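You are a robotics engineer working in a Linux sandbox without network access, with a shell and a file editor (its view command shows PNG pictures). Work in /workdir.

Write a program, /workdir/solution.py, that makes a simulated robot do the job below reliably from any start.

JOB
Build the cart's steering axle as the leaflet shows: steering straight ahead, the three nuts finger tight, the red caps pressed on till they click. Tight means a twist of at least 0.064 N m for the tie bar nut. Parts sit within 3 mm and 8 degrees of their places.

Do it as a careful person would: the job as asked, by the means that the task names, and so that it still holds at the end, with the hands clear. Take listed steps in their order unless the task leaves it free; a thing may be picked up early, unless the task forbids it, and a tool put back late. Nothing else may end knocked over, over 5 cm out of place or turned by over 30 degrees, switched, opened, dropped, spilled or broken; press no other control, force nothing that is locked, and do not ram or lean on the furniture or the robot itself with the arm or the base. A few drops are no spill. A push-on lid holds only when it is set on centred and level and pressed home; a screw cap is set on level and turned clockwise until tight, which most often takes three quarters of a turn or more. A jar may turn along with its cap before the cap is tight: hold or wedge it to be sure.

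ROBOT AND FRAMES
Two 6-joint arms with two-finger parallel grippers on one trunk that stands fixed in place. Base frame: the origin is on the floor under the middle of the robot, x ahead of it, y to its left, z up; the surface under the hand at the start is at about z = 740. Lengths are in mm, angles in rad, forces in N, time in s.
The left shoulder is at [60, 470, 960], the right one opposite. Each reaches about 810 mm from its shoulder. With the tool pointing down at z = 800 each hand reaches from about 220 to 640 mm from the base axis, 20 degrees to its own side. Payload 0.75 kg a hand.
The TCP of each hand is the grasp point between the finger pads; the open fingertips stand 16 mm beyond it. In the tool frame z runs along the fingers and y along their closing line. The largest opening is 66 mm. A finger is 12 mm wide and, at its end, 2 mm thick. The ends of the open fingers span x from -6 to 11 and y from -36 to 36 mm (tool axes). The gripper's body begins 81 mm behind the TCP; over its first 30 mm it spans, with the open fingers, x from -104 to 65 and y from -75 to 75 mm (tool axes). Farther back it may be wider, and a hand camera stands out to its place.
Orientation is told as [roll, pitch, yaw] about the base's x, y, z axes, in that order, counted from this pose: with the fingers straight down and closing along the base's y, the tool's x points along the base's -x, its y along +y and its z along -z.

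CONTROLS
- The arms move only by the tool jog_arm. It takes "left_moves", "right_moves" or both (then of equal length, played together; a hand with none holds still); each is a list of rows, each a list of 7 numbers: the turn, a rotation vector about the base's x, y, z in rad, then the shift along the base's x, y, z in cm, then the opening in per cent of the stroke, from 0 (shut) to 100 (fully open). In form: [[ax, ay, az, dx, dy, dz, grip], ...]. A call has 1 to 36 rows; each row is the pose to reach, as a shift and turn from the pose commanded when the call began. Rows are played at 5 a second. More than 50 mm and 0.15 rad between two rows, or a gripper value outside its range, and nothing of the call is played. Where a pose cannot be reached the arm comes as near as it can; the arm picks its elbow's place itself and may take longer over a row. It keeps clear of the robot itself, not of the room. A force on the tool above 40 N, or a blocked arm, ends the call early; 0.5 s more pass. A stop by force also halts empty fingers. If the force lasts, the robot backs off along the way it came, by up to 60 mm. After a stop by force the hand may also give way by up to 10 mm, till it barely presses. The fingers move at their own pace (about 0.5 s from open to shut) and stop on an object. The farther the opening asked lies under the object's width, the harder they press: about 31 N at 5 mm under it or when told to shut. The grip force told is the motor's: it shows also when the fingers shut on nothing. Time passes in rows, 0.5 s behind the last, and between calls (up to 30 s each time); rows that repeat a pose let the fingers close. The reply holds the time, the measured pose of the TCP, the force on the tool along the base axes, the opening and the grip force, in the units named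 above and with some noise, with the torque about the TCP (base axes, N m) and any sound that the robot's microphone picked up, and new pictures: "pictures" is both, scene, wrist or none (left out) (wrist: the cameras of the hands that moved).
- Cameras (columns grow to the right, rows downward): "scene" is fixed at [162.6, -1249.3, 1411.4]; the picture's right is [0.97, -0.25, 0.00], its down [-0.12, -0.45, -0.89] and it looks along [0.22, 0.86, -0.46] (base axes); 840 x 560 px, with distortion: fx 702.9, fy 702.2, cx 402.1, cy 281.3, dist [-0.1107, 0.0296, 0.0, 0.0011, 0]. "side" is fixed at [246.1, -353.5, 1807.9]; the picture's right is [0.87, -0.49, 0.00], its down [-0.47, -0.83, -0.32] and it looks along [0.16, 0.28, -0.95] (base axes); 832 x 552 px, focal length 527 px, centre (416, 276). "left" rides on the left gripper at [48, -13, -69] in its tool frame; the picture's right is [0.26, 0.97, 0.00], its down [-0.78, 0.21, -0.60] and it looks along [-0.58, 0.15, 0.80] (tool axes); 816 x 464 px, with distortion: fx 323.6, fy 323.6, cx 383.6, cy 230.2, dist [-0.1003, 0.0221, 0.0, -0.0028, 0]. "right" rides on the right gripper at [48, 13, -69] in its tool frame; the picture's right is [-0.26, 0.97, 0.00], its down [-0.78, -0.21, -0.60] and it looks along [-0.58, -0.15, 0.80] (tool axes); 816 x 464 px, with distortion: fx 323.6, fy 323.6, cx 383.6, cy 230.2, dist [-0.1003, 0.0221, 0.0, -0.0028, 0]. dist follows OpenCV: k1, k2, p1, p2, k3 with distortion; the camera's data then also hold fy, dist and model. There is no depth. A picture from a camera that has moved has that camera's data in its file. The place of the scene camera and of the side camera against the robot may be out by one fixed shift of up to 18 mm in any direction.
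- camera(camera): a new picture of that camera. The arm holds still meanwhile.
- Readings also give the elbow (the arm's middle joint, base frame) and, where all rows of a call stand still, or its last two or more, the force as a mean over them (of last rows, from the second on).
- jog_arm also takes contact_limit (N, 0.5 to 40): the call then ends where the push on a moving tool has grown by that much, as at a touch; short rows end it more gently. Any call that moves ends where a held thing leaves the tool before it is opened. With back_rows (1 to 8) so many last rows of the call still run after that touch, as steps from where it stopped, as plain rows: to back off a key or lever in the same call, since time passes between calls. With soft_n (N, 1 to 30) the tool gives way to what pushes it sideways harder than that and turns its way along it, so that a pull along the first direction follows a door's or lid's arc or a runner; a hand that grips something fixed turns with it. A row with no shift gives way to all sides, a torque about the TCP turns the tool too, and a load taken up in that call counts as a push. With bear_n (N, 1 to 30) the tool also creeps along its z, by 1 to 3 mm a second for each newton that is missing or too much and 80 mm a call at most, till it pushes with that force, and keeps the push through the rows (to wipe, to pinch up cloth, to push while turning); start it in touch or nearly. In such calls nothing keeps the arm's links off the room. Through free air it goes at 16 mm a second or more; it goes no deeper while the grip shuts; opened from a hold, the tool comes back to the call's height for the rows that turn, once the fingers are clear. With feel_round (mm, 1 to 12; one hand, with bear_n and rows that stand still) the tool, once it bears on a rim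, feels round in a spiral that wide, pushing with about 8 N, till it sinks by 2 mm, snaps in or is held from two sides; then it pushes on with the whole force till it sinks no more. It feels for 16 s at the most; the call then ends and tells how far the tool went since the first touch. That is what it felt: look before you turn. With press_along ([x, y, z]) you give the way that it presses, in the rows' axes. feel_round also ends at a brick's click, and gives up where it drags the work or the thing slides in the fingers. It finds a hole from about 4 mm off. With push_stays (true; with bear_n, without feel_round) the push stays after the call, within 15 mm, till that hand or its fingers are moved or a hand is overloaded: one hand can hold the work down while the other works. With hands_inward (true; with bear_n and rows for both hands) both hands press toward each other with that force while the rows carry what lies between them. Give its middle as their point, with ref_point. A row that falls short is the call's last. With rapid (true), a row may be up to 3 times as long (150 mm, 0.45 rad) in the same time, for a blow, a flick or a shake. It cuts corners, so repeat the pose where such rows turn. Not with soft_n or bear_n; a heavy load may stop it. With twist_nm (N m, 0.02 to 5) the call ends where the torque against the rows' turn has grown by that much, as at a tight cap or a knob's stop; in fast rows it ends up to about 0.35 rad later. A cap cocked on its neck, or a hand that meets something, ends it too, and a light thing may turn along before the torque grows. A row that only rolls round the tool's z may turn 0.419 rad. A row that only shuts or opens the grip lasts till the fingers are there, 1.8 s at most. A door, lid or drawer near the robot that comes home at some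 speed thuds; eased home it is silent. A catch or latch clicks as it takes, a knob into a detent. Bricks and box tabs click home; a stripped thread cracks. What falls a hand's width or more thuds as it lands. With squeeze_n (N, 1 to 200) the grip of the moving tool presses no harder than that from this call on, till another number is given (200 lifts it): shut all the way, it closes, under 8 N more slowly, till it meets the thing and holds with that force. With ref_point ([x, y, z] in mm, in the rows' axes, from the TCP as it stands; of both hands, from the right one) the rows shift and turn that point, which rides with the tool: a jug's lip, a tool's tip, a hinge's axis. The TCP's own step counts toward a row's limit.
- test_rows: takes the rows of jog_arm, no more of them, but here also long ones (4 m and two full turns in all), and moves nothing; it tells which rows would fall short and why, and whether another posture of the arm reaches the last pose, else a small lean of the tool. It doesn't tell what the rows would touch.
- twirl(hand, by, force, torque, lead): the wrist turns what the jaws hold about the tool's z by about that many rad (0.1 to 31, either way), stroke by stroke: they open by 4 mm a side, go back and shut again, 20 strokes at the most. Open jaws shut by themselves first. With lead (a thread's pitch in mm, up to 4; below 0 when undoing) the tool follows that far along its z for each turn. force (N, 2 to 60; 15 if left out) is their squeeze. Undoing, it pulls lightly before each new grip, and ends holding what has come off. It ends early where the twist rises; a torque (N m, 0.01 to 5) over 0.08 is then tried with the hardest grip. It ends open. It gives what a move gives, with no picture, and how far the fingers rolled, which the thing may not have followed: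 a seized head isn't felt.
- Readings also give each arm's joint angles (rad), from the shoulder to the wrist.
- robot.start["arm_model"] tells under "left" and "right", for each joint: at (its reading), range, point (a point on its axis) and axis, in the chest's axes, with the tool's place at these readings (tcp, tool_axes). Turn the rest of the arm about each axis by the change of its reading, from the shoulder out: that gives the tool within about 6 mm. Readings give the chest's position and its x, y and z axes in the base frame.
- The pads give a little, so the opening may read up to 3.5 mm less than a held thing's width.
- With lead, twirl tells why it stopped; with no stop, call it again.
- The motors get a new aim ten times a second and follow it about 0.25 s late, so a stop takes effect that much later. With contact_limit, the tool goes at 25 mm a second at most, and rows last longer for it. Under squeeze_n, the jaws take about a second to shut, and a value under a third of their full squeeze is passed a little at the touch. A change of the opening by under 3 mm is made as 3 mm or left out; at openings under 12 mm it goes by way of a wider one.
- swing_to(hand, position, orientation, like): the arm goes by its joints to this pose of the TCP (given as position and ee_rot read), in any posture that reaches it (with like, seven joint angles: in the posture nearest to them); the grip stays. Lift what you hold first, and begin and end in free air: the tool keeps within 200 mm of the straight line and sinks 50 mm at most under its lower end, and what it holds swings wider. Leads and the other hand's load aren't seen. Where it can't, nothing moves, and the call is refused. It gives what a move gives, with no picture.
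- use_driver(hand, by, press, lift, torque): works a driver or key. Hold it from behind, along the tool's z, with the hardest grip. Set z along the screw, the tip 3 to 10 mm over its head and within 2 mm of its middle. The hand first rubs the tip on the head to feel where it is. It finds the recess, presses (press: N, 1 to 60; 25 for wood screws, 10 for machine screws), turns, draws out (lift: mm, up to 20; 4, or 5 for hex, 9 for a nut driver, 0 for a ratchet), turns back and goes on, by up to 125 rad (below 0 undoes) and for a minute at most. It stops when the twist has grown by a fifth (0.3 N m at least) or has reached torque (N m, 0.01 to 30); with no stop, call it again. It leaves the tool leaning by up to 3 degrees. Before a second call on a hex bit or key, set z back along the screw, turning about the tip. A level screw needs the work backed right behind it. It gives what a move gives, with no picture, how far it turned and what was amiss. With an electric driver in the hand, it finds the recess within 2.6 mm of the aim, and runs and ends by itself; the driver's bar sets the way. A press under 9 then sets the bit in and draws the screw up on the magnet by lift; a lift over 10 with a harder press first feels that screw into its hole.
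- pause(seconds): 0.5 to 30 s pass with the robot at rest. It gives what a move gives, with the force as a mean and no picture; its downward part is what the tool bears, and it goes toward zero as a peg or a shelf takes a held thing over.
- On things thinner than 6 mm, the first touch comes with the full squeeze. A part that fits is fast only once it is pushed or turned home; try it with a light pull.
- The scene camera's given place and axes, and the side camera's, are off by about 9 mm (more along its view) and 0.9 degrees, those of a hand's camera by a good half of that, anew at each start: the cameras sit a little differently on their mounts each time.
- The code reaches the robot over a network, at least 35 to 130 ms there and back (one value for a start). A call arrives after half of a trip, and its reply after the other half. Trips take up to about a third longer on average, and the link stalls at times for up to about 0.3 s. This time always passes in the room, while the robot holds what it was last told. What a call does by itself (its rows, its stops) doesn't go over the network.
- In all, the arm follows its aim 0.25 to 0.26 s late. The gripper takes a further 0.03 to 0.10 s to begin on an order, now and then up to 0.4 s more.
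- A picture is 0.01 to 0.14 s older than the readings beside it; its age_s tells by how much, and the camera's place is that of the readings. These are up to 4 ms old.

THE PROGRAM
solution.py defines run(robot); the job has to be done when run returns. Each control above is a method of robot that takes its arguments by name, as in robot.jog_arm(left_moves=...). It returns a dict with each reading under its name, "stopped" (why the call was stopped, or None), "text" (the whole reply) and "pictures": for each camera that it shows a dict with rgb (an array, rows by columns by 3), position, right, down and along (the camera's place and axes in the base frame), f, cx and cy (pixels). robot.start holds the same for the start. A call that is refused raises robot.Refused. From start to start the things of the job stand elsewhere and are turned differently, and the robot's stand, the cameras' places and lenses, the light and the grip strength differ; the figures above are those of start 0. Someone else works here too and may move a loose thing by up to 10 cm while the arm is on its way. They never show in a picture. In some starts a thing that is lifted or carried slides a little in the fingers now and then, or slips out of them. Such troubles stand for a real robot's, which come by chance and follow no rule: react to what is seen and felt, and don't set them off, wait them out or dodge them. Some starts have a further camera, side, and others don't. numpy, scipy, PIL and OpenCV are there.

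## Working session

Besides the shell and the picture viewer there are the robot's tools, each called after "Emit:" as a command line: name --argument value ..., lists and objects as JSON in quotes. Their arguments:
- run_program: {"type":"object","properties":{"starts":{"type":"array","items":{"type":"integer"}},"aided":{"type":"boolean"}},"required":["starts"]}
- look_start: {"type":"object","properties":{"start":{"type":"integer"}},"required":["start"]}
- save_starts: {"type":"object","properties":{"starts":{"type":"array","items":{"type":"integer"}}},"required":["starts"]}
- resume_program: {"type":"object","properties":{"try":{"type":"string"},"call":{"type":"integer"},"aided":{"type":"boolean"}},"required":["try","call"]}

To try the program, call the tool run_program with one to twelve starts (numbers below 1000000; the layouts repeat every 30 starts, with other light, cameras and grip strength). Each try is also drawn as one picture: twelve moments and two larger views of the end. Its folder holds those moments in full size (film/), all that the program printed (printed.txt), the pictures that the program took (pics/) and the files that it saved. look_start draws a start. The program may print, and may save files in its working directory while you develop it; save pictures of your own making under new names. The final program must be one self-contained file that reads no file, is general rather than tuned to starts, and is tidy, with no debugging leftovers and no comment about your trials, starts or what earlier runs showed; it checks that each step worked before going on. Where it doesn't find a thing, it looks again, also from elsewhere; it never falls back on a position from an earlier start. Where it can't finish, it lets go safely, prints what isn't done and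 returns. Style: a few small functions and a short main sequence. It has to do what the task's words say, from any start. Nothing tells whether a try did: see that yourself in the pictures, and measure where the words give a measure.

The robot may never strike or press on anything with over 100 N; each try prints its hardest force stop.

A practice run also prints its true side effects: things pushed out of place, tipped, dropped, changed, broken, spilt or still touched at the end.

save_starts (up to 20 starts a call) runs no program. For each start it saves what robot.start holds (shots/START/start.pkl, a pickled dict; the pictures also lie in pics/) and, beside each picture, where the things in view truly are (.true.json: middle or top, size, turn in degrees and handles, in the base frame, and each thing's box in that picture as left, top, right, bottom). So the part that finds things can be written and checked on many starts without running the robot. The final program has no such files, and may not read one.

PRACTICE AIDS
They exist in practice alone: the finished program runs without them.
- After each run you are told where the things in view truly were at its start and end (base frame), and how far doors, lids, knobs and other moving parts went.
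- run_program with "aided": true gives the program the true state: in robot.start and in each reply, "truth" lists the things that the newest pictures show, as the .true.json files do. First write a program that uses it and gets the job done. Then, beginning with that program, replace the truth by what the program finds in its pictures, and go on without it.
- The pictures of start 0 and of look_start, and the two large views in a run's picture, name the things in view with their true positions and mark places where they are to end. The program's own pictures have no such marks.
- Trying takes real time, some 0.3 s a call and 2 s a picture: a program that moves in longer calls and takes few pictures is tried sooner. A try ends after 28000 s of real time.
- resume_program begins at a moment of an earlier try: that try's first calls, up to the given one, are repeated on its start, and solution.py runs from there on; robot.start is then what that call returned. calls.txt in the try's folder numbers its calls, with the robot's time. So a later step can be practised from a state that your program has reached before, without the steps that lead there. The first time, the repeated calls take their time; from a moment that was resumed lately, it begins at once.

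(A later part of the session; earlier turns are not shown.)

```bash
cd /workdir; cat src/a_*.py src/b_*.py src/c_*.py
```

```text
"""Builds the cart's steering axle as its leaflet shows, with two arms and their hand cameras.

All places are in the jig's frame: the origin lies on the board under the middle kingpin, x points
away from the robot, y to its left and z up. Lengths are in mm and angles in rad.
"""
import contextlib
import functools
import itertools

import cv2
import numpy as np
from scipy import ndimage
from scipy.spatial import ConvexHull
from scipy.spatial.transform import Rotation

X, Y, Z = np.eye(3)
DOWN = np.diag([-1.0, 1.0, -1.0])
norm = np.linalg.norm


# ---------------------------------------------------------------- poses and solids

def unit(v):
    return v / np.maximum(norm(v, axis=-1, keepdims=True), 1e-12)


def turn(vector):
    vector = np.asarray(vector, float)
    return cv2.Rodrigues(vector)[0] if vector.ndim == 1 else Rotation.from_rotvec(vector).as_matrix()


def turn_of(rotation):
    return Rotation.from_matrix(rotation[:3, :3]).as_rotvec()


def pose(place=(0, 0, 0), rotation=np.eye(3)):
    T = np.zeros(np.broadcast_shapes(np.shape(place)[:-1], rotation.shape[:-2]) + (4, 4))
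    T[..., :3, :3], T[..., :3, 3], T[..., 3, 3] = rotation, place, 1
    return T


def nudge(six):
    """The pose made of a shift and a rotation vector."""
    return pose(six[:3], turn(six[3:]))


def inverse(T):
    return pose(-T[:3, :3].T @ T[:3, 3], T[:3, :3].T)


def carry(T, points):
    return np.asarray(points, float) @ np.swapaxes(T[..., :3, :3], -1, -2) + (T[:3, 3] if T.ndim == 2 else T[..., None, :3, 3])


def shifted(T, by):
    return pose(T[..., :3, 3] + by, T[..., :3, :3])


def wrap(angle):
    return (angle + np.pi) % (2 * np.pi) - np.pi


def yaw_of(T):
    return np.arctan2(T[1, 0] - T[0, 1], T[0, 0] + T[1, 1])


def angle_between(a, b):
    return np.arccos(np.clip(unit(a) @ unit(b), -1, 1))


def righting(axis):
    """The smallest rotation that takes this axis to the vertical."""
    return turn(unit(np.cross(axis, Z) + 1e-9 * X) * angle_between(axis, Z))


class Solid:
    """A convex solid of one colour, with sample points along its edges."""

    def __init__(self, colour, corners, step=2.5):
        hull = ConvexHull(corners)
        self.colour, self.corners = colour, hull.points[hull.vertices]
        self.planes = np.unique(hull.equations.round(5), axis=0)
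        self.middle = (self.corners.min(0) + self.corners.max(0)) / 2
        self.radius = norm(self.corners - self.middle, axis=1).max()
        rows = []
        for face, corner in itertools.product(range(len(hull.simplices)), range(3)):
            other = hull.neighbors[face, corner]
            first, second = hull.equations[face, :3], hull.equations[other, :3]
            if other > face and first @ second < 0.9999:
                a, b = hull.points[np.delete(hull.simplices[face], corner)]
                count = max(1, round(norm(b - a) / step))
                rows += [[a + (b - a) * (i + 0.5) / count, unit(b - a), first, second] for i in range(count)]
        self.samples = np.array(rows).transpose(1, 0, 2)

    def surface(self, cell):
        """Patches of the faces, about a cell wide: their middles, and their normals times their areas."""
        hull, random = ConvexHull(self.corners), np.random.default_rng(0)
        a, b, c = hull.points[hull.simplices].transpose(1, 0, 2)
        areas = norm(np.cross(b - a, c - a), axis=1) / 2
        faces = random.choice(len(areas), 20000, p=areas / areas.sum())
        points = (hull.points[hull.simplices[faces]] * random.dirichlet(np.ones(3), len(faces))[..., None]).sum(1)
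        normals = hull.equations[faces, :3]
        keys = np.c_[np.floor((points - self.middle) / cell), (1.3 * normals).round()]
        groups = np.unique(keys, axis=0, return_inverse=True)[1].ravel()
        sums = np.array([np.bincount(groups, column) for column in np.c_[points, normals, np.ones(len(faces))].T]).T
        sums = sums[sums[:, 6] > 0.15 * np.median(sums[:, 6])]
        return sums[:, :3] / sums[:, 6:], sums[:, 3:6] * areas.sum() / len(faces)

    def outline(self, eye):
        """Points and tangents of the silhouette as seen from the eye."""
        points, tangents, first, second = self.samples
        a, b = ((eye - points) * first).sum(1), ((eye - points) * second).sum(1)
        edge = a * b < 0
        sign = np.sign((np.cross(points - eye, tangents) * (first + second)).sum(1))
        return points[edge], (tangents * sign[:, None])[edge]

    def depth(self, eye, rays):
        """How far each ray goes till it meets the solid."""
        far = np.full(len(rays), np.inf)
        to = self.middle - eye
        along = rays @ to
        near = np.flatnonzero((to @ to - along ** 2 < self.radius ** 2) & (along > -self.radius))
        if len(near):
            slope = rays[near] @ self.planes[:, :3].T + 1e-12
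            t = -(self.planes[:, :3] @ eye + self.planes[:, 3]) / slope
            enter, leave = np.where(slope < 0, t, 0).max(1), np.where(slope > 0, t, np.inf).min(1)
            far[near] = np.where(enter < leave, enter, np.inf)
        return far


def thinned(points, cell):
    return points[np.unique((points / cell).round(), axis=0, return_index=True)[1]]


def circle(x, y, radius, sides=32):
    angles = np.arange(sides) * 2 * np.pi / sides
    return np.c_[x + radius * np.cos(angles), y + radius * np.sin(angles)]


def rounded(x0, x1, y0, y1, radius):
    return np.vstack([circle(x, y, radius, 16) for x in (x0 + radius, x1 - radius) for y in (y0 + radius, y1 - radius)])


def plate(colour, z0, z1, *outlines, step=2.5):
    points = np.vstack(outlines)
    return Solid(colour, np.vstack([np.c_[points, np.full(len(points), z)] for z in (z0, z1)]), step)


def box(colour, x0, x1, y0, y1, z0, z1, step=2.5):
    return plate(colour, z0, z1, list(itertools.product((x0, x1), (y0, y1))), step=step)


def lathe(colour, profile, x=0, y=0, place=np.eye(4), sides=32):
    """A turned solid from its (radius, height) profile."""
    rings = [np.c_[circle(x, y, radius, sides), np.full(sides, z)] for radius, z in profile]
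    return Solid(colour, carry(place, np.vstack(rings)), 1.5)


def cast(eye, rays, scene):
    """For each ray the distance to the first solid of the scene, and that solid's colour."""
    far, colour = np.full(len(rays), np.inf), np.full(len(rays), '', 'U8')
    for solids, T in scene:
        own_eye, own_rays = (eye - T[:3, 3]) @ T[:3, :3], rays @ T[:3, :3]
        for solid in solids:
            depth = solid.depth(own_eye, own_rays)
            colour[depth < far] = solid.colour
            far = np.minimum(far, depth)
    return far, colour

# ---------------------------------------------------------------- what things look like

WOODS = {'board', 'table', 'block'}
WOOD_COLOURS = {'board': np.array([200.0, 168.0, 108.0]), 'table': np.array([165.0, 122.0, 72.0])}

# For finding edges: signals of the linear channels that fall at a thing's outline, and the backgrounds where they do.
SIGNALS = {
    'black': (lambda r, g, b: -25 * r ** 0.55, WOODS | {'stand'}),
    'board': (lambda r, g, b: 35 * g ** 0.62, {'table'}),
    'block': (lambda r, g, b: -18 * g ** 0.62, {'board'}),
    'white': (lambda r, g, b: 45 * (b + 0.02) / (r + 0.04), WOODS | {'mirror', 'rim', 'stand'}),
    'red': (lambda r, g, b: 30 * (0.8 * r - 1.3 * g), WOODS | {'black', 'mirror', 'white', 'hand'}),
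    'orange': (lambda r, g, b: 30 * (0.8 * r - 1.2 * g), WOODS | {'black', 'mirror', 'hand'}),
    'blue': (lambda r, g, b: 30 * (b - 0.7 * r), WOODS | {'black', 'brass', 'mirror', 'hand'}),
    'brass': (lambda r, g, b: -60 * (b + 0.01) / (g + 0.02), WOODS | {'black', 'blue', 'white', 'hand'}),
    'any': (lambda *channels: -30 * norm(np.gradient(np.sqrt(channels), axis=2), axis=0).cumsum(1), {'black', 'hand', 'white', 'rim'}),
}
GLOSSY = ['white', 'rim', 'hole']

# For finding things: margins that are over 0 on a colour, and over 1 where it is plain.
TESTS = {
    'black': lambda r, g, b: np.min([((62 + 6 * (b - 0.8 * r)).clip(62, 120) - r) / 15, (1.6 * r + 20 - b) / 6, (b - 0.48 * r + 3) / 3], 0),
    'white': lambda r, g, b: np.minimum((b - 0.655 * r) / (0.05 * r + 1), np.minimum(r - 62, 1.15 * r - b) / 12),
    'rim': lambda r, g, b: TESTS['white'](r, g, b),
    'red': lambda r, g, b: np.minimum((0.68 * r - 14 - g) / 6, (0.18 * r + 1 - g + b) / (0.04 * r + 1)),
    'orange': lambda r, g, b: np.minimum((0.6 * r - 6 - g) / 8, (g - b - 0.2 * r) / (0.04 * r + 1)),
    'blue': lambda r, g, b: np.minimum(b - 1.05 * r - 12, b - g - 10) / 6,
    'brass': lambda r, g, b: np.minimum((0.5 * g - 2 - b) / (0.05 * g + 1), (g - 0.56 * r) / 4),
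    'wood': lambda r, g, b: np.minimum((0.655 * r - b) / (0.05 * r + 1), (r - 45) / 15),
}

WOOD_HUES = {'white': (1, 0.84, 0.56), 'rim': (1, 0.84, 0.56), 'brass': (1, 0.84, 0.51), 'red': (1, 0.8, 0.5), 'orange': (1, 0.8, 0.5)}
LOOKALIKES = {'white': GLOSSY, 'rim': GLOSSY, 'brass': [*GLOSSY, 'black', 'block', 'stand'], 'orange': ['block', 'stand']}

TABLE_TOP, BEAM_TOP, PIN_TOP = -12.0, 24.7, 74.7
BOARD_X, BOARD_Y = (-134.4, 184.0), (-419.0, 419.0)
PINS, LEVER, PLATE, STUD_TOP, HUB_TOP = (-140.0, 0.0, 140.0), 80.0, 4.0, 30.3, 32.0
PEGS, BAR_REST = [(-43.4, y, 9.0) for y in (-232, -284, -336)], (153.0, 0.0, 14.0)


def both(function):
    return [solid for side in (-1, 1) for solid in function(side)]


def beam():
    section = rounded(-12.5, 12.5, 0, BEAM_TOP, 2)
    tube = Solid('black', [(x, y, z) for x, z in section for y in (-165, 165)])
    tabs = [plate('black', 0, 2.3, rounded(-45, 45, y - 14, y + 14, 4)) for y in (-85, 85)]
    pins = [lathe('mirror', [(6, BEAM_TOP), (6, PIN_TOP - 1.5), (4.6, PIN_TOP - 0.3)], 0, y) for y in PINS]
    return [tube] + tabs + pins + [lathe('white', [(4.8, PIN_TOP - 0.3), (4.8, PIN_TOP)], 0, y) for y in PINS]


def blocks(side):
    return [box('block', -23, 23, side * 165.5, side * 175.5, 0, 17.4),
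            *both(lambda end: [box('block', end * 13, end * 23, side * 110.5, side * 165.5, 0, 17.4)]),
            box('stand', 132, 173, side * 94, side * 106, 0, 14), box('stand', 44, 65, side * 315, side * 326, 0, 11)]


def finger(side):
    """A finger in the tool's frame at no opening: its tip exactly, the rest generously."""
    def frustum(colour, *faces):
        return Solid(colour, [(x, side * y, z) for xs, ys, z in faces for x in xs for y in ys], 1.0)
    bulge = [(x, side * y, z) for x, z in circle(8, -42, 19, 12) for y in (5, 30)]
    return [frustum('black', ((-1.6, 8.4), (0, 1.7), 15.8), ((-15, 15.2), (3.6, 19), -22)),
            frustum('hand', ((-14, 16), (3, 19), -17), ((-28, 22), (7, 40), -81)), Solid('hand', bulge, 10)]


JIG = [box('table', -190, 480, -750, 750, -40, TABLE_TOP, 200), box('board', *BOARD_X, *BOARD_Y, TABLE_TOP, 0, 10),
       *beam(), *both(blocks), lathe('block', [(12.7, 0), (12.7, 21)], -95, -125),
       *[lathe('stand', [(6.5, 0), (6.5, 9)], x, y) for x, y, _ in PEGS]]
FINGERS = {side: finger(side) for side in (-1, 1)}
FINGER_SKIN = np.vstack([thinned(solid.samples[0], cell) for solid, cell in zip(FINGERS[1], (4, 10, 12))])
FINGERTIPS = np.array([(-1.6, 0, 15.8), (8.4, 0, 15.8)])
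BODY_SKIN = np.vstack([np.mgrid[x:65:6j, -75:75:7j, z:z + 1].reshape(3, -1).T for x, z in ((-35, -81), (-104, -100), (-104, -150))])


class Kind:
    """A kind of part. Its frame lies as it is fitted, with the origin at the lower mouth of its bore.

    A grip is the point between the pads, the closing direction, the width and a cost.
    A round part looks the same after one of its so many turns, and an even one also upside down.
    A handle is a set of grips by which the part is moved without being lifted.
    """

    def __init__(self, name, colour, solids, grips, turns=1, even=False, rests=(0,), marks=None, handle=None):
        self.name, self.colour, self.solids, self.turns, self.even = name, colour, solids, turns, even
        self.grips, self.handle = grips, handle and Kind(name, colour, solids, handle, marks=[None])
        self.rests = [[tilt] for tilt in rests]
        self.slants = [0.4, 0.8, 1.2, 1.9, 2.3, 2.7] if turns > 1 else [0.1, 0.2, 0.35, 0.55]
        corners = np.vstack([solid.corners for solid in solids])
        self.middle, self.height = (corners.min(0) + corners.max(0)) / 2, corners[:, 2].max()
        self.radius = norm(corners - self.middle, axis=1).max()
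        self.skin = thinned(np.vstack([solid.samples[0] for solid in solids]), 3.5 if self.radius < 100 else 6)
        self.marks = marks or [self.open_surface(solid) for solid in solids if solid.colour in TESTS]

    def open_surface(self, solid):
        """The patches of one of its solids that no other hides."""
        points, areas = solid.surface(np.clip(self.radius / 4.5 if self.radius < 120 else 8, 2, 0.6 * solid.radius))
        hidden = [(points @ other.planes[:, :3].T + other.planes[:, 3] < 0.02).all(1) for other in self.solids if other is not solid and other.colour != 'hole']
        keep = ~np.any(hidden + [np.zeros(len(points), bool)], 0)
        return solid.colour, (points - 0.9 * unit(areas))[keep], areas[keep] * (3 if solid.colour == 'brass' else 1)


def faced_ring(radius, height):
    """A ring of which only the faces have a colour of their own."""
    return [lathe('rim', [(radius - 0.05, 0.1), (radius - 0.05, height - 0.1)]),
            *[lathe('white', [(radius, z), (radius, z + 0.1)]) for z in (0, height - 0.1)]]


def hub_and_stud():
    return [lathe('black', [(10.7, 0), (10.7, HUB_TOP)]),
            lathe('brass', [(4, PLATE), (4, STUD_TOP - 1.4), (2.6, STUD_TOP)], LEVER)]


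def plate_grips(x, width):
    return [((x, 0, 1.5), side * Y, width, 100 / abs(x) - 1.4) for side in (-1, 1)]


def edge_grips(y, width):
    """Grips across the tie bar, which holds even if the closing line slants."""
    return [((0, y, 0.5), turn(Y * slant)[:, 0] * side, width, 4 * abs(slant)) for slant in np.arange(-6, 7) * 0.07 for side in (-1, 1)]


def across(width, *heights):
    return [(Z * height, Y, width, 0.3 * rank) for rank, height in enumerate(heights)]


def hub_grips(weight):
    """Grips on a hub, the better the more they close along the line to where its weight lies."""
    return [(Z * height, (*closing, 0), 21.6, cost + abs(closing @ (weight[1], -weight[0])) / 10)
            for closing in circle(0, 0, 1, 24) for height, cost in ((17, 0), (25, 0.7))]


def knuckle(name, side):
    outward = pose(Z * 17, turn(-X * side * np.pi / 2))
    solids = [plate('black', 0, PLATE, circle(0, 0, 11), circle(LEVER, 0, 11)), *hub_and_stud(),
              lathe('black', [(9, 5), (9, 16.6)], place=outward), lathe('white', [(5.9, 16.6), (5.9, 66)], place=outward)]
    return Kind(name, 'black', solids, hub_grips((18, 14 * side)), handle=plate_grips(64, 22) + plate_grips(52, 22))


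def yoke():
    waist = [(x, side * y) for x, y in ((-40, 16), (-12, 23), (20, 23)) for side in (-1, 1)]
    solids = [plate('black', 0, PLATE, outline) for outline in (rounded(-94, -10, -16, 16, 12.5), [*waist, *rounded(50, 92, -15.3, 15.3, 12)])]
    return Kind('yoke', 'black', solids + hub_and_stud(), hub_grips((4, 0)), handle=plate_grips(-70, 32) + plate_grips(-50, 32))


def tie_bar():
    outlines = [rounded(-10.6, 10.6, -20, 151.2, 4), [*circle(0, -141, 10.6), (-10.6, 20), (10.6, 20)],
                [(side * x, end * y) for x, y in ((17.8, 2), (17, 6.5), (10.6, 30)) for side in (-1, 1) for end in (-1, 1)]]
    grips, ends = edge_grips(0, 34.5) + [(0 * Z, side * X, 34.5, 1) for side in (-1, 1)], edge_grips(-128, 21) + edge_grips(128, 21)
    return Kind('tie bar', 'black', [plate('black', 0, PLATE, outline) for outline in outlines], grips, handle=ends)


def leaflet():
    slope = pose(Z * TABLE_TOP, turn(-Y * 1.08))
    paper = [(x, y, 0) for x in (4, 30, 70) for y in (-200, 200)] + [(4, y, 0) for y in range(-180, 181, 30)]
    around = [(-7, y, TABLE_TOP) for y in range(-200, 201, 40)] + [(x, y, TABLE_TOP) for x in (0, 8) for y in (-212, 212)]
    marks = [('white', carry(slope, paper), np.tile(slope[:3, 2], (len(paper), 1))), ('wood', np.array(around), np.tile(Z, (len(around), 1)))]
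    sheet = carry(slope, box('paper', 0, 290, -206, 206, -3, 0, 100).corners)
    return Kind('leaflet', 'white', [Solid('paper', np.vstack([sheet, sheet * (1, 1, 0) + (20, 0, TABLE_TOP)]), 50)], [], marks=marks)


COLLAR = Kind('thrust collar', 'white', faced_ring(12.3, 8), across(24.6, 5, 7), 24, True, (0, np.pi / 2))
WASHER = Kind('washer', 'white', faced_ring(10.3, 2) + [lathe('hole', [(4.4, z), (4.4, z + 0.1)]) for z in (-0.02, 1.92)], across(20, 1, 0), 24, True)
SPACER = Kind('spacer', 'blue', [lathe('blue', [(7.8, 0), (7.8, 10)])], across(15.6, 5.5, 7.5), 24, True, (0, np.pi / 2))
CAP = Kind('red cap', 'red', [lathe('red', [(11, 0), (11, 11.5), (9, 14)])], across(22, 7, 9), 24, rests=(0, np.pi / 2, np.pi))
NUT = Kind('nut', 'brass', [lathe('brass', [(7.4, 0), (7.4, 5.5)], sides=6), lathe('brass', [(6.2, 5), (6.2, 7.5), (5.5, 8)])],
           [((-2.6, 0, 4.3), Y, 13, 0), ((0, 2.6, 4), X, 14.6, 3)], 6, rests=(0, np.pi / 2, np.pi))
DRAWBAR_PIN = Kind('drawbar pin', 'orange', [lathe('mirror', [(4, 0), (4, 30)]), lathe('orange', [(10, 30), (10, 42), (8.5, 44)])],
                   across(20, 36), 24, rests=(0, 1.37, np.pi))
BEAM = Kind('beam', 'black', JIG[1:], [], marks=[None])
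YOKE, TIE_BAR, LEAFLET = yoke(), tie_bar(), leaflet()
RIGHT_KNUCKLE, LEFT_KNUCKLE = knuckle('right knuckle', -1), knuckle('left knuckle', 1)
LINKS = (RIGHT_KNUCKLE, YOKE, LEFT_KNUCKLE)

# ---------------------------------------------------------------- pictures

class View:
    """A hand camera's picture, with the camera's pose and the fingers that stand in it."""

    def __init__(self, picture, q, opening, mount):
        self.rgb, self.q, self.opening, self.mount = picture['rgb'], q, opening, mount
        self.camera, self.tool, self.fingers, self.gain = None, None, [], None
        self.focal = np.array([picture['f'], picture.get('fy', picture['f'])])
        self.centre = np.array([picture['cx'], picture['cy']]) - 0.5
        self.dist = np.array(picture.get('dist', np.zeros(5)), float)
        self.smooth = cv2.GaussianBlur(self.rgb, (0, 0), 0.9)

    @property
    def eye(self):
        return self.camera[:3, 3]

    def flat(self, points, camera=None):
        """Undistorted picture coordinates of points."""
        seen = carry(inverse(self.camera if camera is None else camera), points)
        return seen[..., :2] / np.maximum(seen[..., 2:], 1.0)

    def distort(self, flat):
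        k1, k2, p1, p2, k3 = self.dist
        x, y = flat[..., 0], flat[..., 1]
        r = np.minimum(x * x + y * y, 3.5)
        gain = 1 + r * (k1 + r * (k2 + r * k3))
        bent = np.stack([x * gain + 2 * p1 * x * y + p2 * (r + 2 * x * x),
                         y * gain + 2 * p2 * x * y + p1 * (r + 2 * y * y)], -1)
        return bent * self.focal + self.centre

    def pixels(self, points):
        return self.distort(self.flat(points))

    def inside(self, pixels, margin=2):
        return ((pixels >= margin) & (pixels <= np.array(self.rgb.shape[1::-1]) - 1 - margin)).all(-1)

    def aims_near(self, place):
        return angle_between(place - self.eye, self.tool[:3, :3] @ (-0.25, 0, 0.96)) < 0.45

    def rays(self, flat):
        return unit(np.c_[flat, np.ones(len(flat))] @ self.camera[:3, :3].T)

    def linear(self):
        return (8000 * cv2.GaussianBlur((self.rgb * self.balance() / 200) ** 1.6, (0, 0), 0.7)).clip(0, 65535).astype('u2')

    def signal(self, colour, pixels):
        """At a grid of pixels, a value that falls at the outline of things of this colour."""
        return SIGNALS[colour][0](*self.sample(self.linear, pixels).transpose(2, 0, 1) / 8000)

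    def colours(self, pixels):
        """The balanced red, green and blue at a grid of pixels."""
        return (self.sample(self.smooth, pixels) * self.balance()).transpose(2, 0, 1)

    def balance(self):
        """The gains that give the wood its usual colour."""
        if self.gain is None:
            flat = np.mgrid[-1.2:1.3:0.06, -0.7:0.7:0.05].reshape(2, -1).T
            flat = flat[self.inside(self.distort(flat))]
            met = cast(self.eye, self.rays(flat), [(JIG[:2], np.eye(4))] + self.fingers)[1]
            wood = 'board' if (met == 'board').sum() > 60 else 'table'
            u, v = self.distort(flat[met == wood]).astype(int).T
            colours = self.rgb[v, u].astype('f4')
            lit = colours[colours[:, 1] >= np.median(colours[:, 1])] if len(colours) > 30 else [WOOD_COLOURS[wood]]
            self.gain = (WOOD_COLOURS[wood] / np.maximum(np.median(lit, 0), 20)).astype('f4')
        return self.gain

    def edges(self, solids, T, scene, reach):
        """Looks for a body's silhouette within so many pixels of where it is expected.

        Gives the visible silhouette points in the body's frame, their normals and the edges' places
        in undistorted coordinates, and whether an edge was found.
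        """
        eye = carry(inverse(T), self.eye)
        outlines = [solid.outline(eye) for solid in solids]
        own, tangents = (np.vstack([outline[i] for outline in outlines]) for i in (0, 1))
        colours = np.repeat([solid.colour for solid in solids], [len(outline[0]) for outline in outlines])
        points, pixel = carry(T, own), 1 / self.focal[0]
        flat = self.flat(points)
        along = unit(self.flat(carry(T, own + 0.1 * tangents)) - flat)
        normals = np.c_[-along[:, 1], along[:, 0]]
        keep = self.inside(self.distort(flat), 4) & np.isin(colours, [*SIGNALS, *GLOSSY]) & (norm(flat, axis=1) < 1.8)
        own, points, flat, along, normals, colours = (a[keep] for a in (own, points, flat, along, normals, colours))
        probes = np.vstack([flat + normals * pixel * d for d in (-0.3, 1.0, 3.0)])
        far, met = (a.reshape(3, -1) for a in cast(self.eye, self.rays(probes), scene + self.fingers))
        distance = norm(points - self.eye, axis=1)
        keep = (far[0] > distance - np.where(np.isin(colours, GLOSSY), 1.7, 4)) & (met[0] == colours) & (far[1:] > distance - 12).all(0)
        colours = np.array([signal_for(colour, set(behind)) for colour, *behind in zip(colours, *met[1:])], 'U8')
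        keep &= colours != ''
        own, flat, along, normals, colours = (a[keep] for a in (own, flat, along, normals, colours))
        steps = np.arange(-reach - 1.5, reach + 1.6, 0.5)
        offset, found = np.zeros(len(own)), np.zeros(len(own), bool)
        for colour in set(colours):
            rows = np.flatnonzero(colours == colour)
            line = flat[rows, None] + normals[rows, None] * steps[:, None] * pixel
            profile = np.mean([self.signal(colour, self.distort(line + along[rows, None] * d * pixel)) for d in (-1, 0, 1)], 0)
            offset[rows], found[rows] = steepest_fall(profile, steps, reach)
        return own, normals, flat + normals * offset[:, None] * pixel, found

    @staticmethod
    def sample(image, pixels):
        u, v = pixels.astype('f4').transpose(2, 0, 1)
        return cv2.remap(image, u, v, cv2.INTER_LINEAR, borderMode=cv2.BORDER_REPLICATE)

    def misses(self, edges, T, camera=None):
        """How many pixels the found edges lie from the body's outline at this pose."""
        own, normals, places, found = edges
        return ((self.flat(carry(T, own), camera) - places) * normals).sum(1)[found] * self.focal[0]


def signal_for(colour, backgrounds):
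    """The name of the signal that shows the outline of a colour against these backgrounds, if there is one."""
    return next((name for name in [colour] + ['any'] * (colour in GLOSSY) if name in SIGNALS and backgrounds <= SIGNALS[name][1]), '')


def steepest_fall(profiles, steps, reach):
    """Where each profile falls most steeply, with a liking for the middle, and whether that is an edge."""
    fall, at = profiles[:, :-4] - profiles[:, 4:], steps[2:-2]
    rows = np.arange(len(fall))
    peaks = (fall[:, 1:-1] >= fall[:, :-2]) & (fall[:, 1:-1] > fall[:, 2:])
    best = 1 + (fall[:, 1:-1] * peaks / (1 + (at[1:-1] / reach) ** 2)).argmax(1)
    a, b, c = (fall[rows, best + i] for i in (-1, 0, 1))
    fine = np.clip(0.5 * (a - c) / np.minimum(a - 2 * b + c, -1e-6), -1, 1)
    return at[best] + 0.5 * fine, peaks[rows, best - 1] & (b > 1)


def solve(misses, start, mean, spread, scale, rounds=3):
    """Robust least squares on pixel misses, with a Gaussian prior. Gives the values and their covariance."""
    values, steps = np.array(start, float), np.diag(np.minimum(spread, 1.0) * 0.01)
    base = misses(values)
    slope = np.array([(misses(values + step) - base) / step.sum() for step in steps]).reshape(len(values), -1).T
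    for _ in range(rounds):
        miss = base + slope @ (values - start)
        weight = 1 / (1 + (miss / scale) ** 2) ** 2 / max(scale, 1.0) ** 2 / 2
        covariance = np.linalg.inv(slope.T @ (slope * weight[:, None]) + np.diag(spread ** -2.0))
        values = values - covariance @ (slope.T @ (weight * miss) + (values - mean) / spread ** 2)
    return values, covariance
```

```bash
cd /workdir; cat src/d_*.py src/e_*.py
```

```text
# ---------------------------------------------------------------- the arms

UPPER_ARM, FOREARM, HAND = 305.94, 300.0, 200.0
LOWEST = np.array([-2.9, -1.2, 0.45, -1.9, 0.35, -2.9])
HIGHEST = np.array([2.9, 1.39, 2.7, 1.9, 2.1, 2.9])
FRICTION = np.array([1.5, 12.0, 5.5, 2.0, 2.5, 1.5]) / 1000
SAG = np.array([0, 12.0, 5.0, 0, 5.0, 0]) / 1000
STROKE = 66.0


def forward(q):
    """The tool's pose from the shoulder at one set of joint angles, or at many."""
    waist, lift, bend, twist, pitch, roll = q.T[..., None]
    upper = turn(Z * waist) @ turn(Y * lift)
    forearm = upper @ turn(Y * bend)
    tool = forearm @ turn(Z * twist) @ turn(Y * pitch) @ turn(Z * roll)
    return pose(upper[..., 2] * UPPER_ARM + forearm[..., 2] * FOREARM + tool[..., 2] * HAND, tool)


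def backward(T):
    """The joint angles for one tool pose from the shoulder, or for many."""
    x, y, z = np.moveaxis(T[..., :3, 3] - HAND * T[..., :3, 2], -1, 0)
    waist = np.arctan2(y, x)
    bend = np.arccos(np.clip((x * x + y * y + z * z - UPPER_ARM ** 2 - FOREARM ** 2) / (2 * UPPER_ARM * FOREARM), -1, 0.93))
    lift = np.arctan2(np.hypot(x, y), z) - np.arctan2(FOREARM * np.sin(bend), UPPER_ARM + FOREARM * np.cos(bend))
    forearm = Rotation.from_euler('ZY', np.stack([waist, lift + bend], -1).reshape(-1, 2)).as_matrix()
    M = np.swapaxes(forearm, -1, -2).reshape(T[..., :3, :3].shape) @ T[..., :3, :3]
    return np.stack([waist, lift, bend, np.arctan2(M[..., 1, 2], M[..., 0, 2]), np.arccos(np.clip(M[..., 2, 2], -1, 1)),
                     np.arctan2(M[..., 2, 1], -M[..., 2, 0])], -1)


def gap(T, goal):
    """The shift and the turn from a pose to a goal."""
    return np.r_[goal[:3, 3] - T[:3, 3], turn_of(goal[:3, :3] @ T[:3, :3].T)]


def hand_points(width):
    """Points on the outside of a hand that is this far open, in the tool's frame."""
    return np.vstack([BODY_SKIN] + [(FINGER_SKIN + Y * width / 2) * (1, side, 1) for side in FINGERS])


def clears_deck(q):
    """Whether the hand keeps off the deck on which the arms stand."""
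    points = carry(forward(q), hand_points(50))
    return ((points[..., 0] > 125) | (points[..., 2] > -104)).all(-1)


class Arm:
    """An arm with its camera. Its errors are the shoulder's place and the offsets of joints, fingers and camera."""

    def __init__(self, robot, hand):
        self.robot, self.hand, self.side = robot, hand, 1 if hand == 'left' else -1
        self.mounted = np.add(robot.start['chest position'], robot.start['arm_model'][hand]['point'][1])
        self.errors = np.r_[self.mounted - (430, 0, 752), np.zeros(15)]
        self.width, self.slack, self.lead, self.parked = STROKE, np.zeros(6), -SAG, False
        self.load, self.held, self.clicked, self.aims, self.shunned = None, None, False, [], []
        self.read(robot.start)
        self.mount = self.look().mount
        self.anchor()

    def read(self, reply):
        self.reply, self.opening = reply, reply[self.hand + '_opening']
        self.clicked |= any(sound in str(reply.get('heard')) for sound in ('snap', 'click'))
        rotation = Rotation.from_euler('xyz', reply[self.hand + '_ee_rot']).as_matrix() @ DOWN
        self.told = pose(reply[self.hand + '_position'], rotation)
        self.q = backward(shifted(self.told, -self.mounted))

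    def anchor(self):
        """Commands the pose in which the arm stands as a whole, so that the rows that follow count from it exactly."""
        self.command = self.q + self.lead + FRICTION * self.slack
        T = shifted(forward(self.command), self.mounted)
        orientation = Rotation.from_matrix(T[:3, :3] @ DOWN).as_euler('xyz')
        with contextlib.suppress(self.robot.Refused):
            self.read(self.robot.swing_to(hand=self.hand, position=T[:3, 3].tolist(), orientation=orientation.tolist(),
                                          like=self.reply[self.hand + '_joint angles']))

    @property
    def shoulder(self):
        return self.errors[:3]

    @property
    def push(self):
        """The upward force on the tool."""
        return self.reply[self.hand + '_force'][2]

    @property
    def carried(self):
        return self.tool() @ self.held

    def holds(self, width):
        return width - 4 < self.opening < width + 3

    def tool(self, q=None, errors=None):
        """The tool's true pose."""
        errors = self.errors if errors is None else errors
        return shifted(forward((self.q if q is None else q) + errors[3:9]), errors[:3]) @ pose(errors[9:12])

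    def joints(self, T):
        """The readings at which the tool truly has this pose."""
        return backward(pose(-self.shoulder) @ T @ pose(-self.errors[9:12])) - self.errors[3:9]

    def reaches(self, T):
        q = self.joints(T)
        return ((q > LOWEST) & (q < HIGHEST)).all(-1) & clears_deck(q)

    def dislike(self, tools):
        """How much these poses resemble those of attempts that have failed."""
        return sum(np.exp(-norm((tools - T)[:, :2, 3] / 30, axis=1) ** 2 - norm((tools - T)[:, :3, :3] / 0.45, axis=(1, 2)) ** 2)
                   for T in self.shunned)

    def slope(self, held):
        """How a held frame shifts and turns with each joint."""
        now = self.tool() @ held
        return np.array([gap(now, self.tool(self.q + step) @ held) for step in np.eye(6) * 1e-4]).T * 1e4

    def camera(self, view, errors=None):
        errors = self.errors if errors is None else errors
        return self.tool(view.q, errors) @ view.mount @ nudge(errors[12:])

    def place_view(self, view):
        view.camera, view.tool = self.camera(view), self.tool(view.q)
        view.fingers = [(FINGERS[side], view.tool @ pose(Y * side * view.opening / 2)) for side in FINGERS]

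    def hand_points(self, width=None):
        """Points on the outside of the hand and of what it holds, in the tool's frame."""
        points = hand_points(self.width if width is None else width)
        return points if self.load is None else np.vstack([points, carry(self.held, self.load.kind.skin)])

    def look(self):
        """The picture of the last reply, or else a new one."""
        if self.hand not in self.reply['pictures']:
            self.play([self.command], pictures='wrist')
        picture = self.reply['pictures'][self.hand]
        axes = Rotation.from_matrix(np.array([picture['right'], picture['down'], picture['along']]).T).as_matrix()
        view = View(picture, self.q, self.opening, inverse(self.told) @ pose(picture['position'], axes))
        self.place_view(view)
        return view

    def play(self, commands, **options):
        """Plays joint commands as rows."""
        start = forward(self.command)
        return self.send([gap(start, forward(command)) for command in commands], commands[-1], **options)

    def roll(self, by, shift=0 * Z, step=0.4, **options):
        """Rolls the hand round its own axis, while it creeps by a shift."""
        start, shares = forward(self.command), np.linspace(0, 1, int(max(abs(by) / step, norm(shift) / 1.8)) + 2)[1:]
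        end, self.slack[5] = shifted(start @ pose(rotation=turn(Z * by)), shift), np.sign(by)
        return self.send(np.outer(shares, np.r_[shift, by * start[:3, 2]]), backward(end), **options)

    def send(self, steps, command, **options):
        """Plays shifts and turns that end at a joint command. Tells whether nothing stopped them."""
        rows = [[*step[3:], *step[:3] / 10, 100 * self.width / STROKE] for step in steps]
        self.read(self.robot.jog_arm(**{self.hand + '_moves': np.array(rows).tolist()}, **options))
        self.command, self.parked = command, False
        whole = not self.reply['stopped'] and not any('out of reach' in key for key in self.reply)
        if not whole:
            self.anchor()
        return whole

    def follow(self, path, picture=False, touch=False):
        """Moves through joint readings. The commands lead by the friction, and by the sag as it was last seen in free air."""
        commands, last = [self.command], self.q
        for q in path:
            self.slack, last = np.clip(self.slack + (q - last) / 0.001, -1, 1), q
            command = q + self.lead + FRICTION * self.slack
            poses = forward(np.linspace(commands[-1], command, 7))
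            steps = 6 * np.array([gap(a, b) for a, b in zip(poses, poses[1:])])
            count = int(max(norm(steps[:, :3], axis=1).max() / 45, norm(steps[:, 3:], axis=1).max() / 0.135)) + 1
            commands += list(np.linspace(commands[-1], command, count + 1)[1:])
        commands = commands[1:]
        while len(commands) > 22:
            if not self.play(commands[:22]):
                return False
            commands = commands[22:]
        whole = self.play(commands + commands[-1:], **({'pictures': 'wrist'} if picture else {}))
        if not touch:
            self.lead = self.command - self.q - FRICTION * self.slack
        return whole

    def line(self, start, goal, step):
        """Joint readings along a straight line."""
        way = gap(start, goal)
        shares = np.linspace(0, 1, int(max(norm(way[:3]) / step, norm(way[3:]) / 0.1)) + 2)[1:]
        return [self.joints(pose(start[:3, 3] + way[:3] * s, turn(way[3:] * s) @ start[:3, :3])) for s in shares]

    def slide(self, goal, step=10.0, **options):
        return self.follow(self.line(self.tool(), goal, step), **options)

    def trim(self, goal, held=np.eye(4), tolerance=0.6, tries=3, touch=False):
        """Brings a held frame over its goal by small moves, mostly of the wrist, which has little friction."""
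        weights, costs = np.diag([10, 10, 2, 60, 60, 200.0]), np.diag([40, 400, 400, 40, 40, 40.0])
        for _ in range(tries):
            miss = gap(self.tool() @ held, goal)
            if norm(miss[:2]) < tolerance and abs(miss[2]) < 1.5 and abs(miss[5]) < tolerance / 60:
                break
            slope = weights @ self.slope(held)
            step = np.linalg.solve(slope.T @ slope + costs ** 2, slope.T @ weights @ miss)
            self.follow([self.q + 0.85 * step], touch=touch)

    def bear(self, force):
        """Bears straight down on what the hand touches."""
        self.play([self.command] * 12, bear_n=force, press_along=[0, 0, -1])

    def rise(self, height, **options):
        return self.slide(shifted(self.tool(), Z * height), **options)

    def grip(self, width, **options):
        self.width = float(np.clip(width, 0, STROKE))
        self.play([self.command] * 4, **options)

# ---------------------------------------------------------------- finding the jig and the arms' errors

ERROR_SPREAD = np.array([30, 30, 10] + [0.06] + [0.04] * 5 + [0.6] * 3 + [5] * 3 + [0.008] * 3)


def find_beam(view):
    """Where the beam's dark shape lies in a picture: how well it matches, and its pose."""
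    cell, half = 3.0, 110
    ground = (np.mgrid[-half:half + 1, -half:half + 1] * cell).reshape(2, -1).T
    points = np.c_[ground, np.full(len(ground), 12.0)]
    pixels = view.pixels(points)
    seen = view.inside(pixels) & np.isinf(cast(view.eye, unit(points - view.eye), view.fingers)[0])
    dark = TESTS['black'](*view.colours(pixels.reshape(2 * half + 1, -1, 2))) > 0
    image, best = ((dark - 0.1) * seen.reshape(dark.shape)).astype('f4'), (0, None)
    for yaw in np.arange(-0.3, 0.31, 0.04):
        ahead, y = ((np.mgrid[-66:67, -70:71] * cell).transpose(1, 2, 0) @ turn(Z * yaw)[:2, :2]).transpose(2, 0, 1)
        x, y = abs(ahead), abs(y)
        tube, tabs = (x < 13) & (y < 165), (x > 15) & (x < 50) & (abs(y - 85) < 16)
        around = (x < 60) & (y < 195) & ((x > 25) | (y > 180)) & ((x > 54) | (abs(y - 85) > 26))
        bar = (abs(ahead - 152) < 25) & (y < 150)
        shape = (tube + 2.0 * tabs - 0.5 * around + 0.4 * bar).astype('f4')
        scores = cv2.filter2D(image, -1, shape, borderType=cv2.BORDER_CONSTANT) / shape.clip(0).sum()
        if scores.max() > best[0]:
            best = scores.max(), pose((*ground[scores.argmax()], 0), turn(Z * yaw))
    return best


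def fit_errors(arm, views, prior, reaches):
    """Fits the arm's errors to the edges of the jig and of its own fingers. Gives the share that fits in each view."""
    for reach in reaches:
        found = []
        for view in views:
            arm.place_view(view)
            scene = [(JIG, np.eye(4))]
            view_reach = reach if view is views[-1] or reach < 4 else 4
            found.append((view.edges(JIG, np.eye(4), scene, view_reach),
                          [view.edges(solids[:1], T, scene, 1.5 * view_reach) for solids, T in view.fingers]))

        def misses(errors):
            parts = []
            for view, (jig, tips) in zip(views, found):
                camera, tool = arm.camera(view, errors), arm.tool(view.q, errors)
                parts.append(view.misses(jig, np.eye(4), camera))
                parts += [0.4 * view.misses(tip, tool @ pose(Y * side * view.opening / 2), camera) for side, tip in zip(FINGERS, tips)]
            return np.concatenate(parts)
        arm.errors = solve(misses, arm.errors, prior, ERROR_SPREAD, max(reach / 3, 0.6), 5)[0]
    for view in views:
        arm.place_view(view)
    return np.array([(abs(view.misses(jig, np.eye(4))) < 1.2).sum() / max(len(jig[0]), 50) for view, (jig, _) in zip(views, found)])
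```

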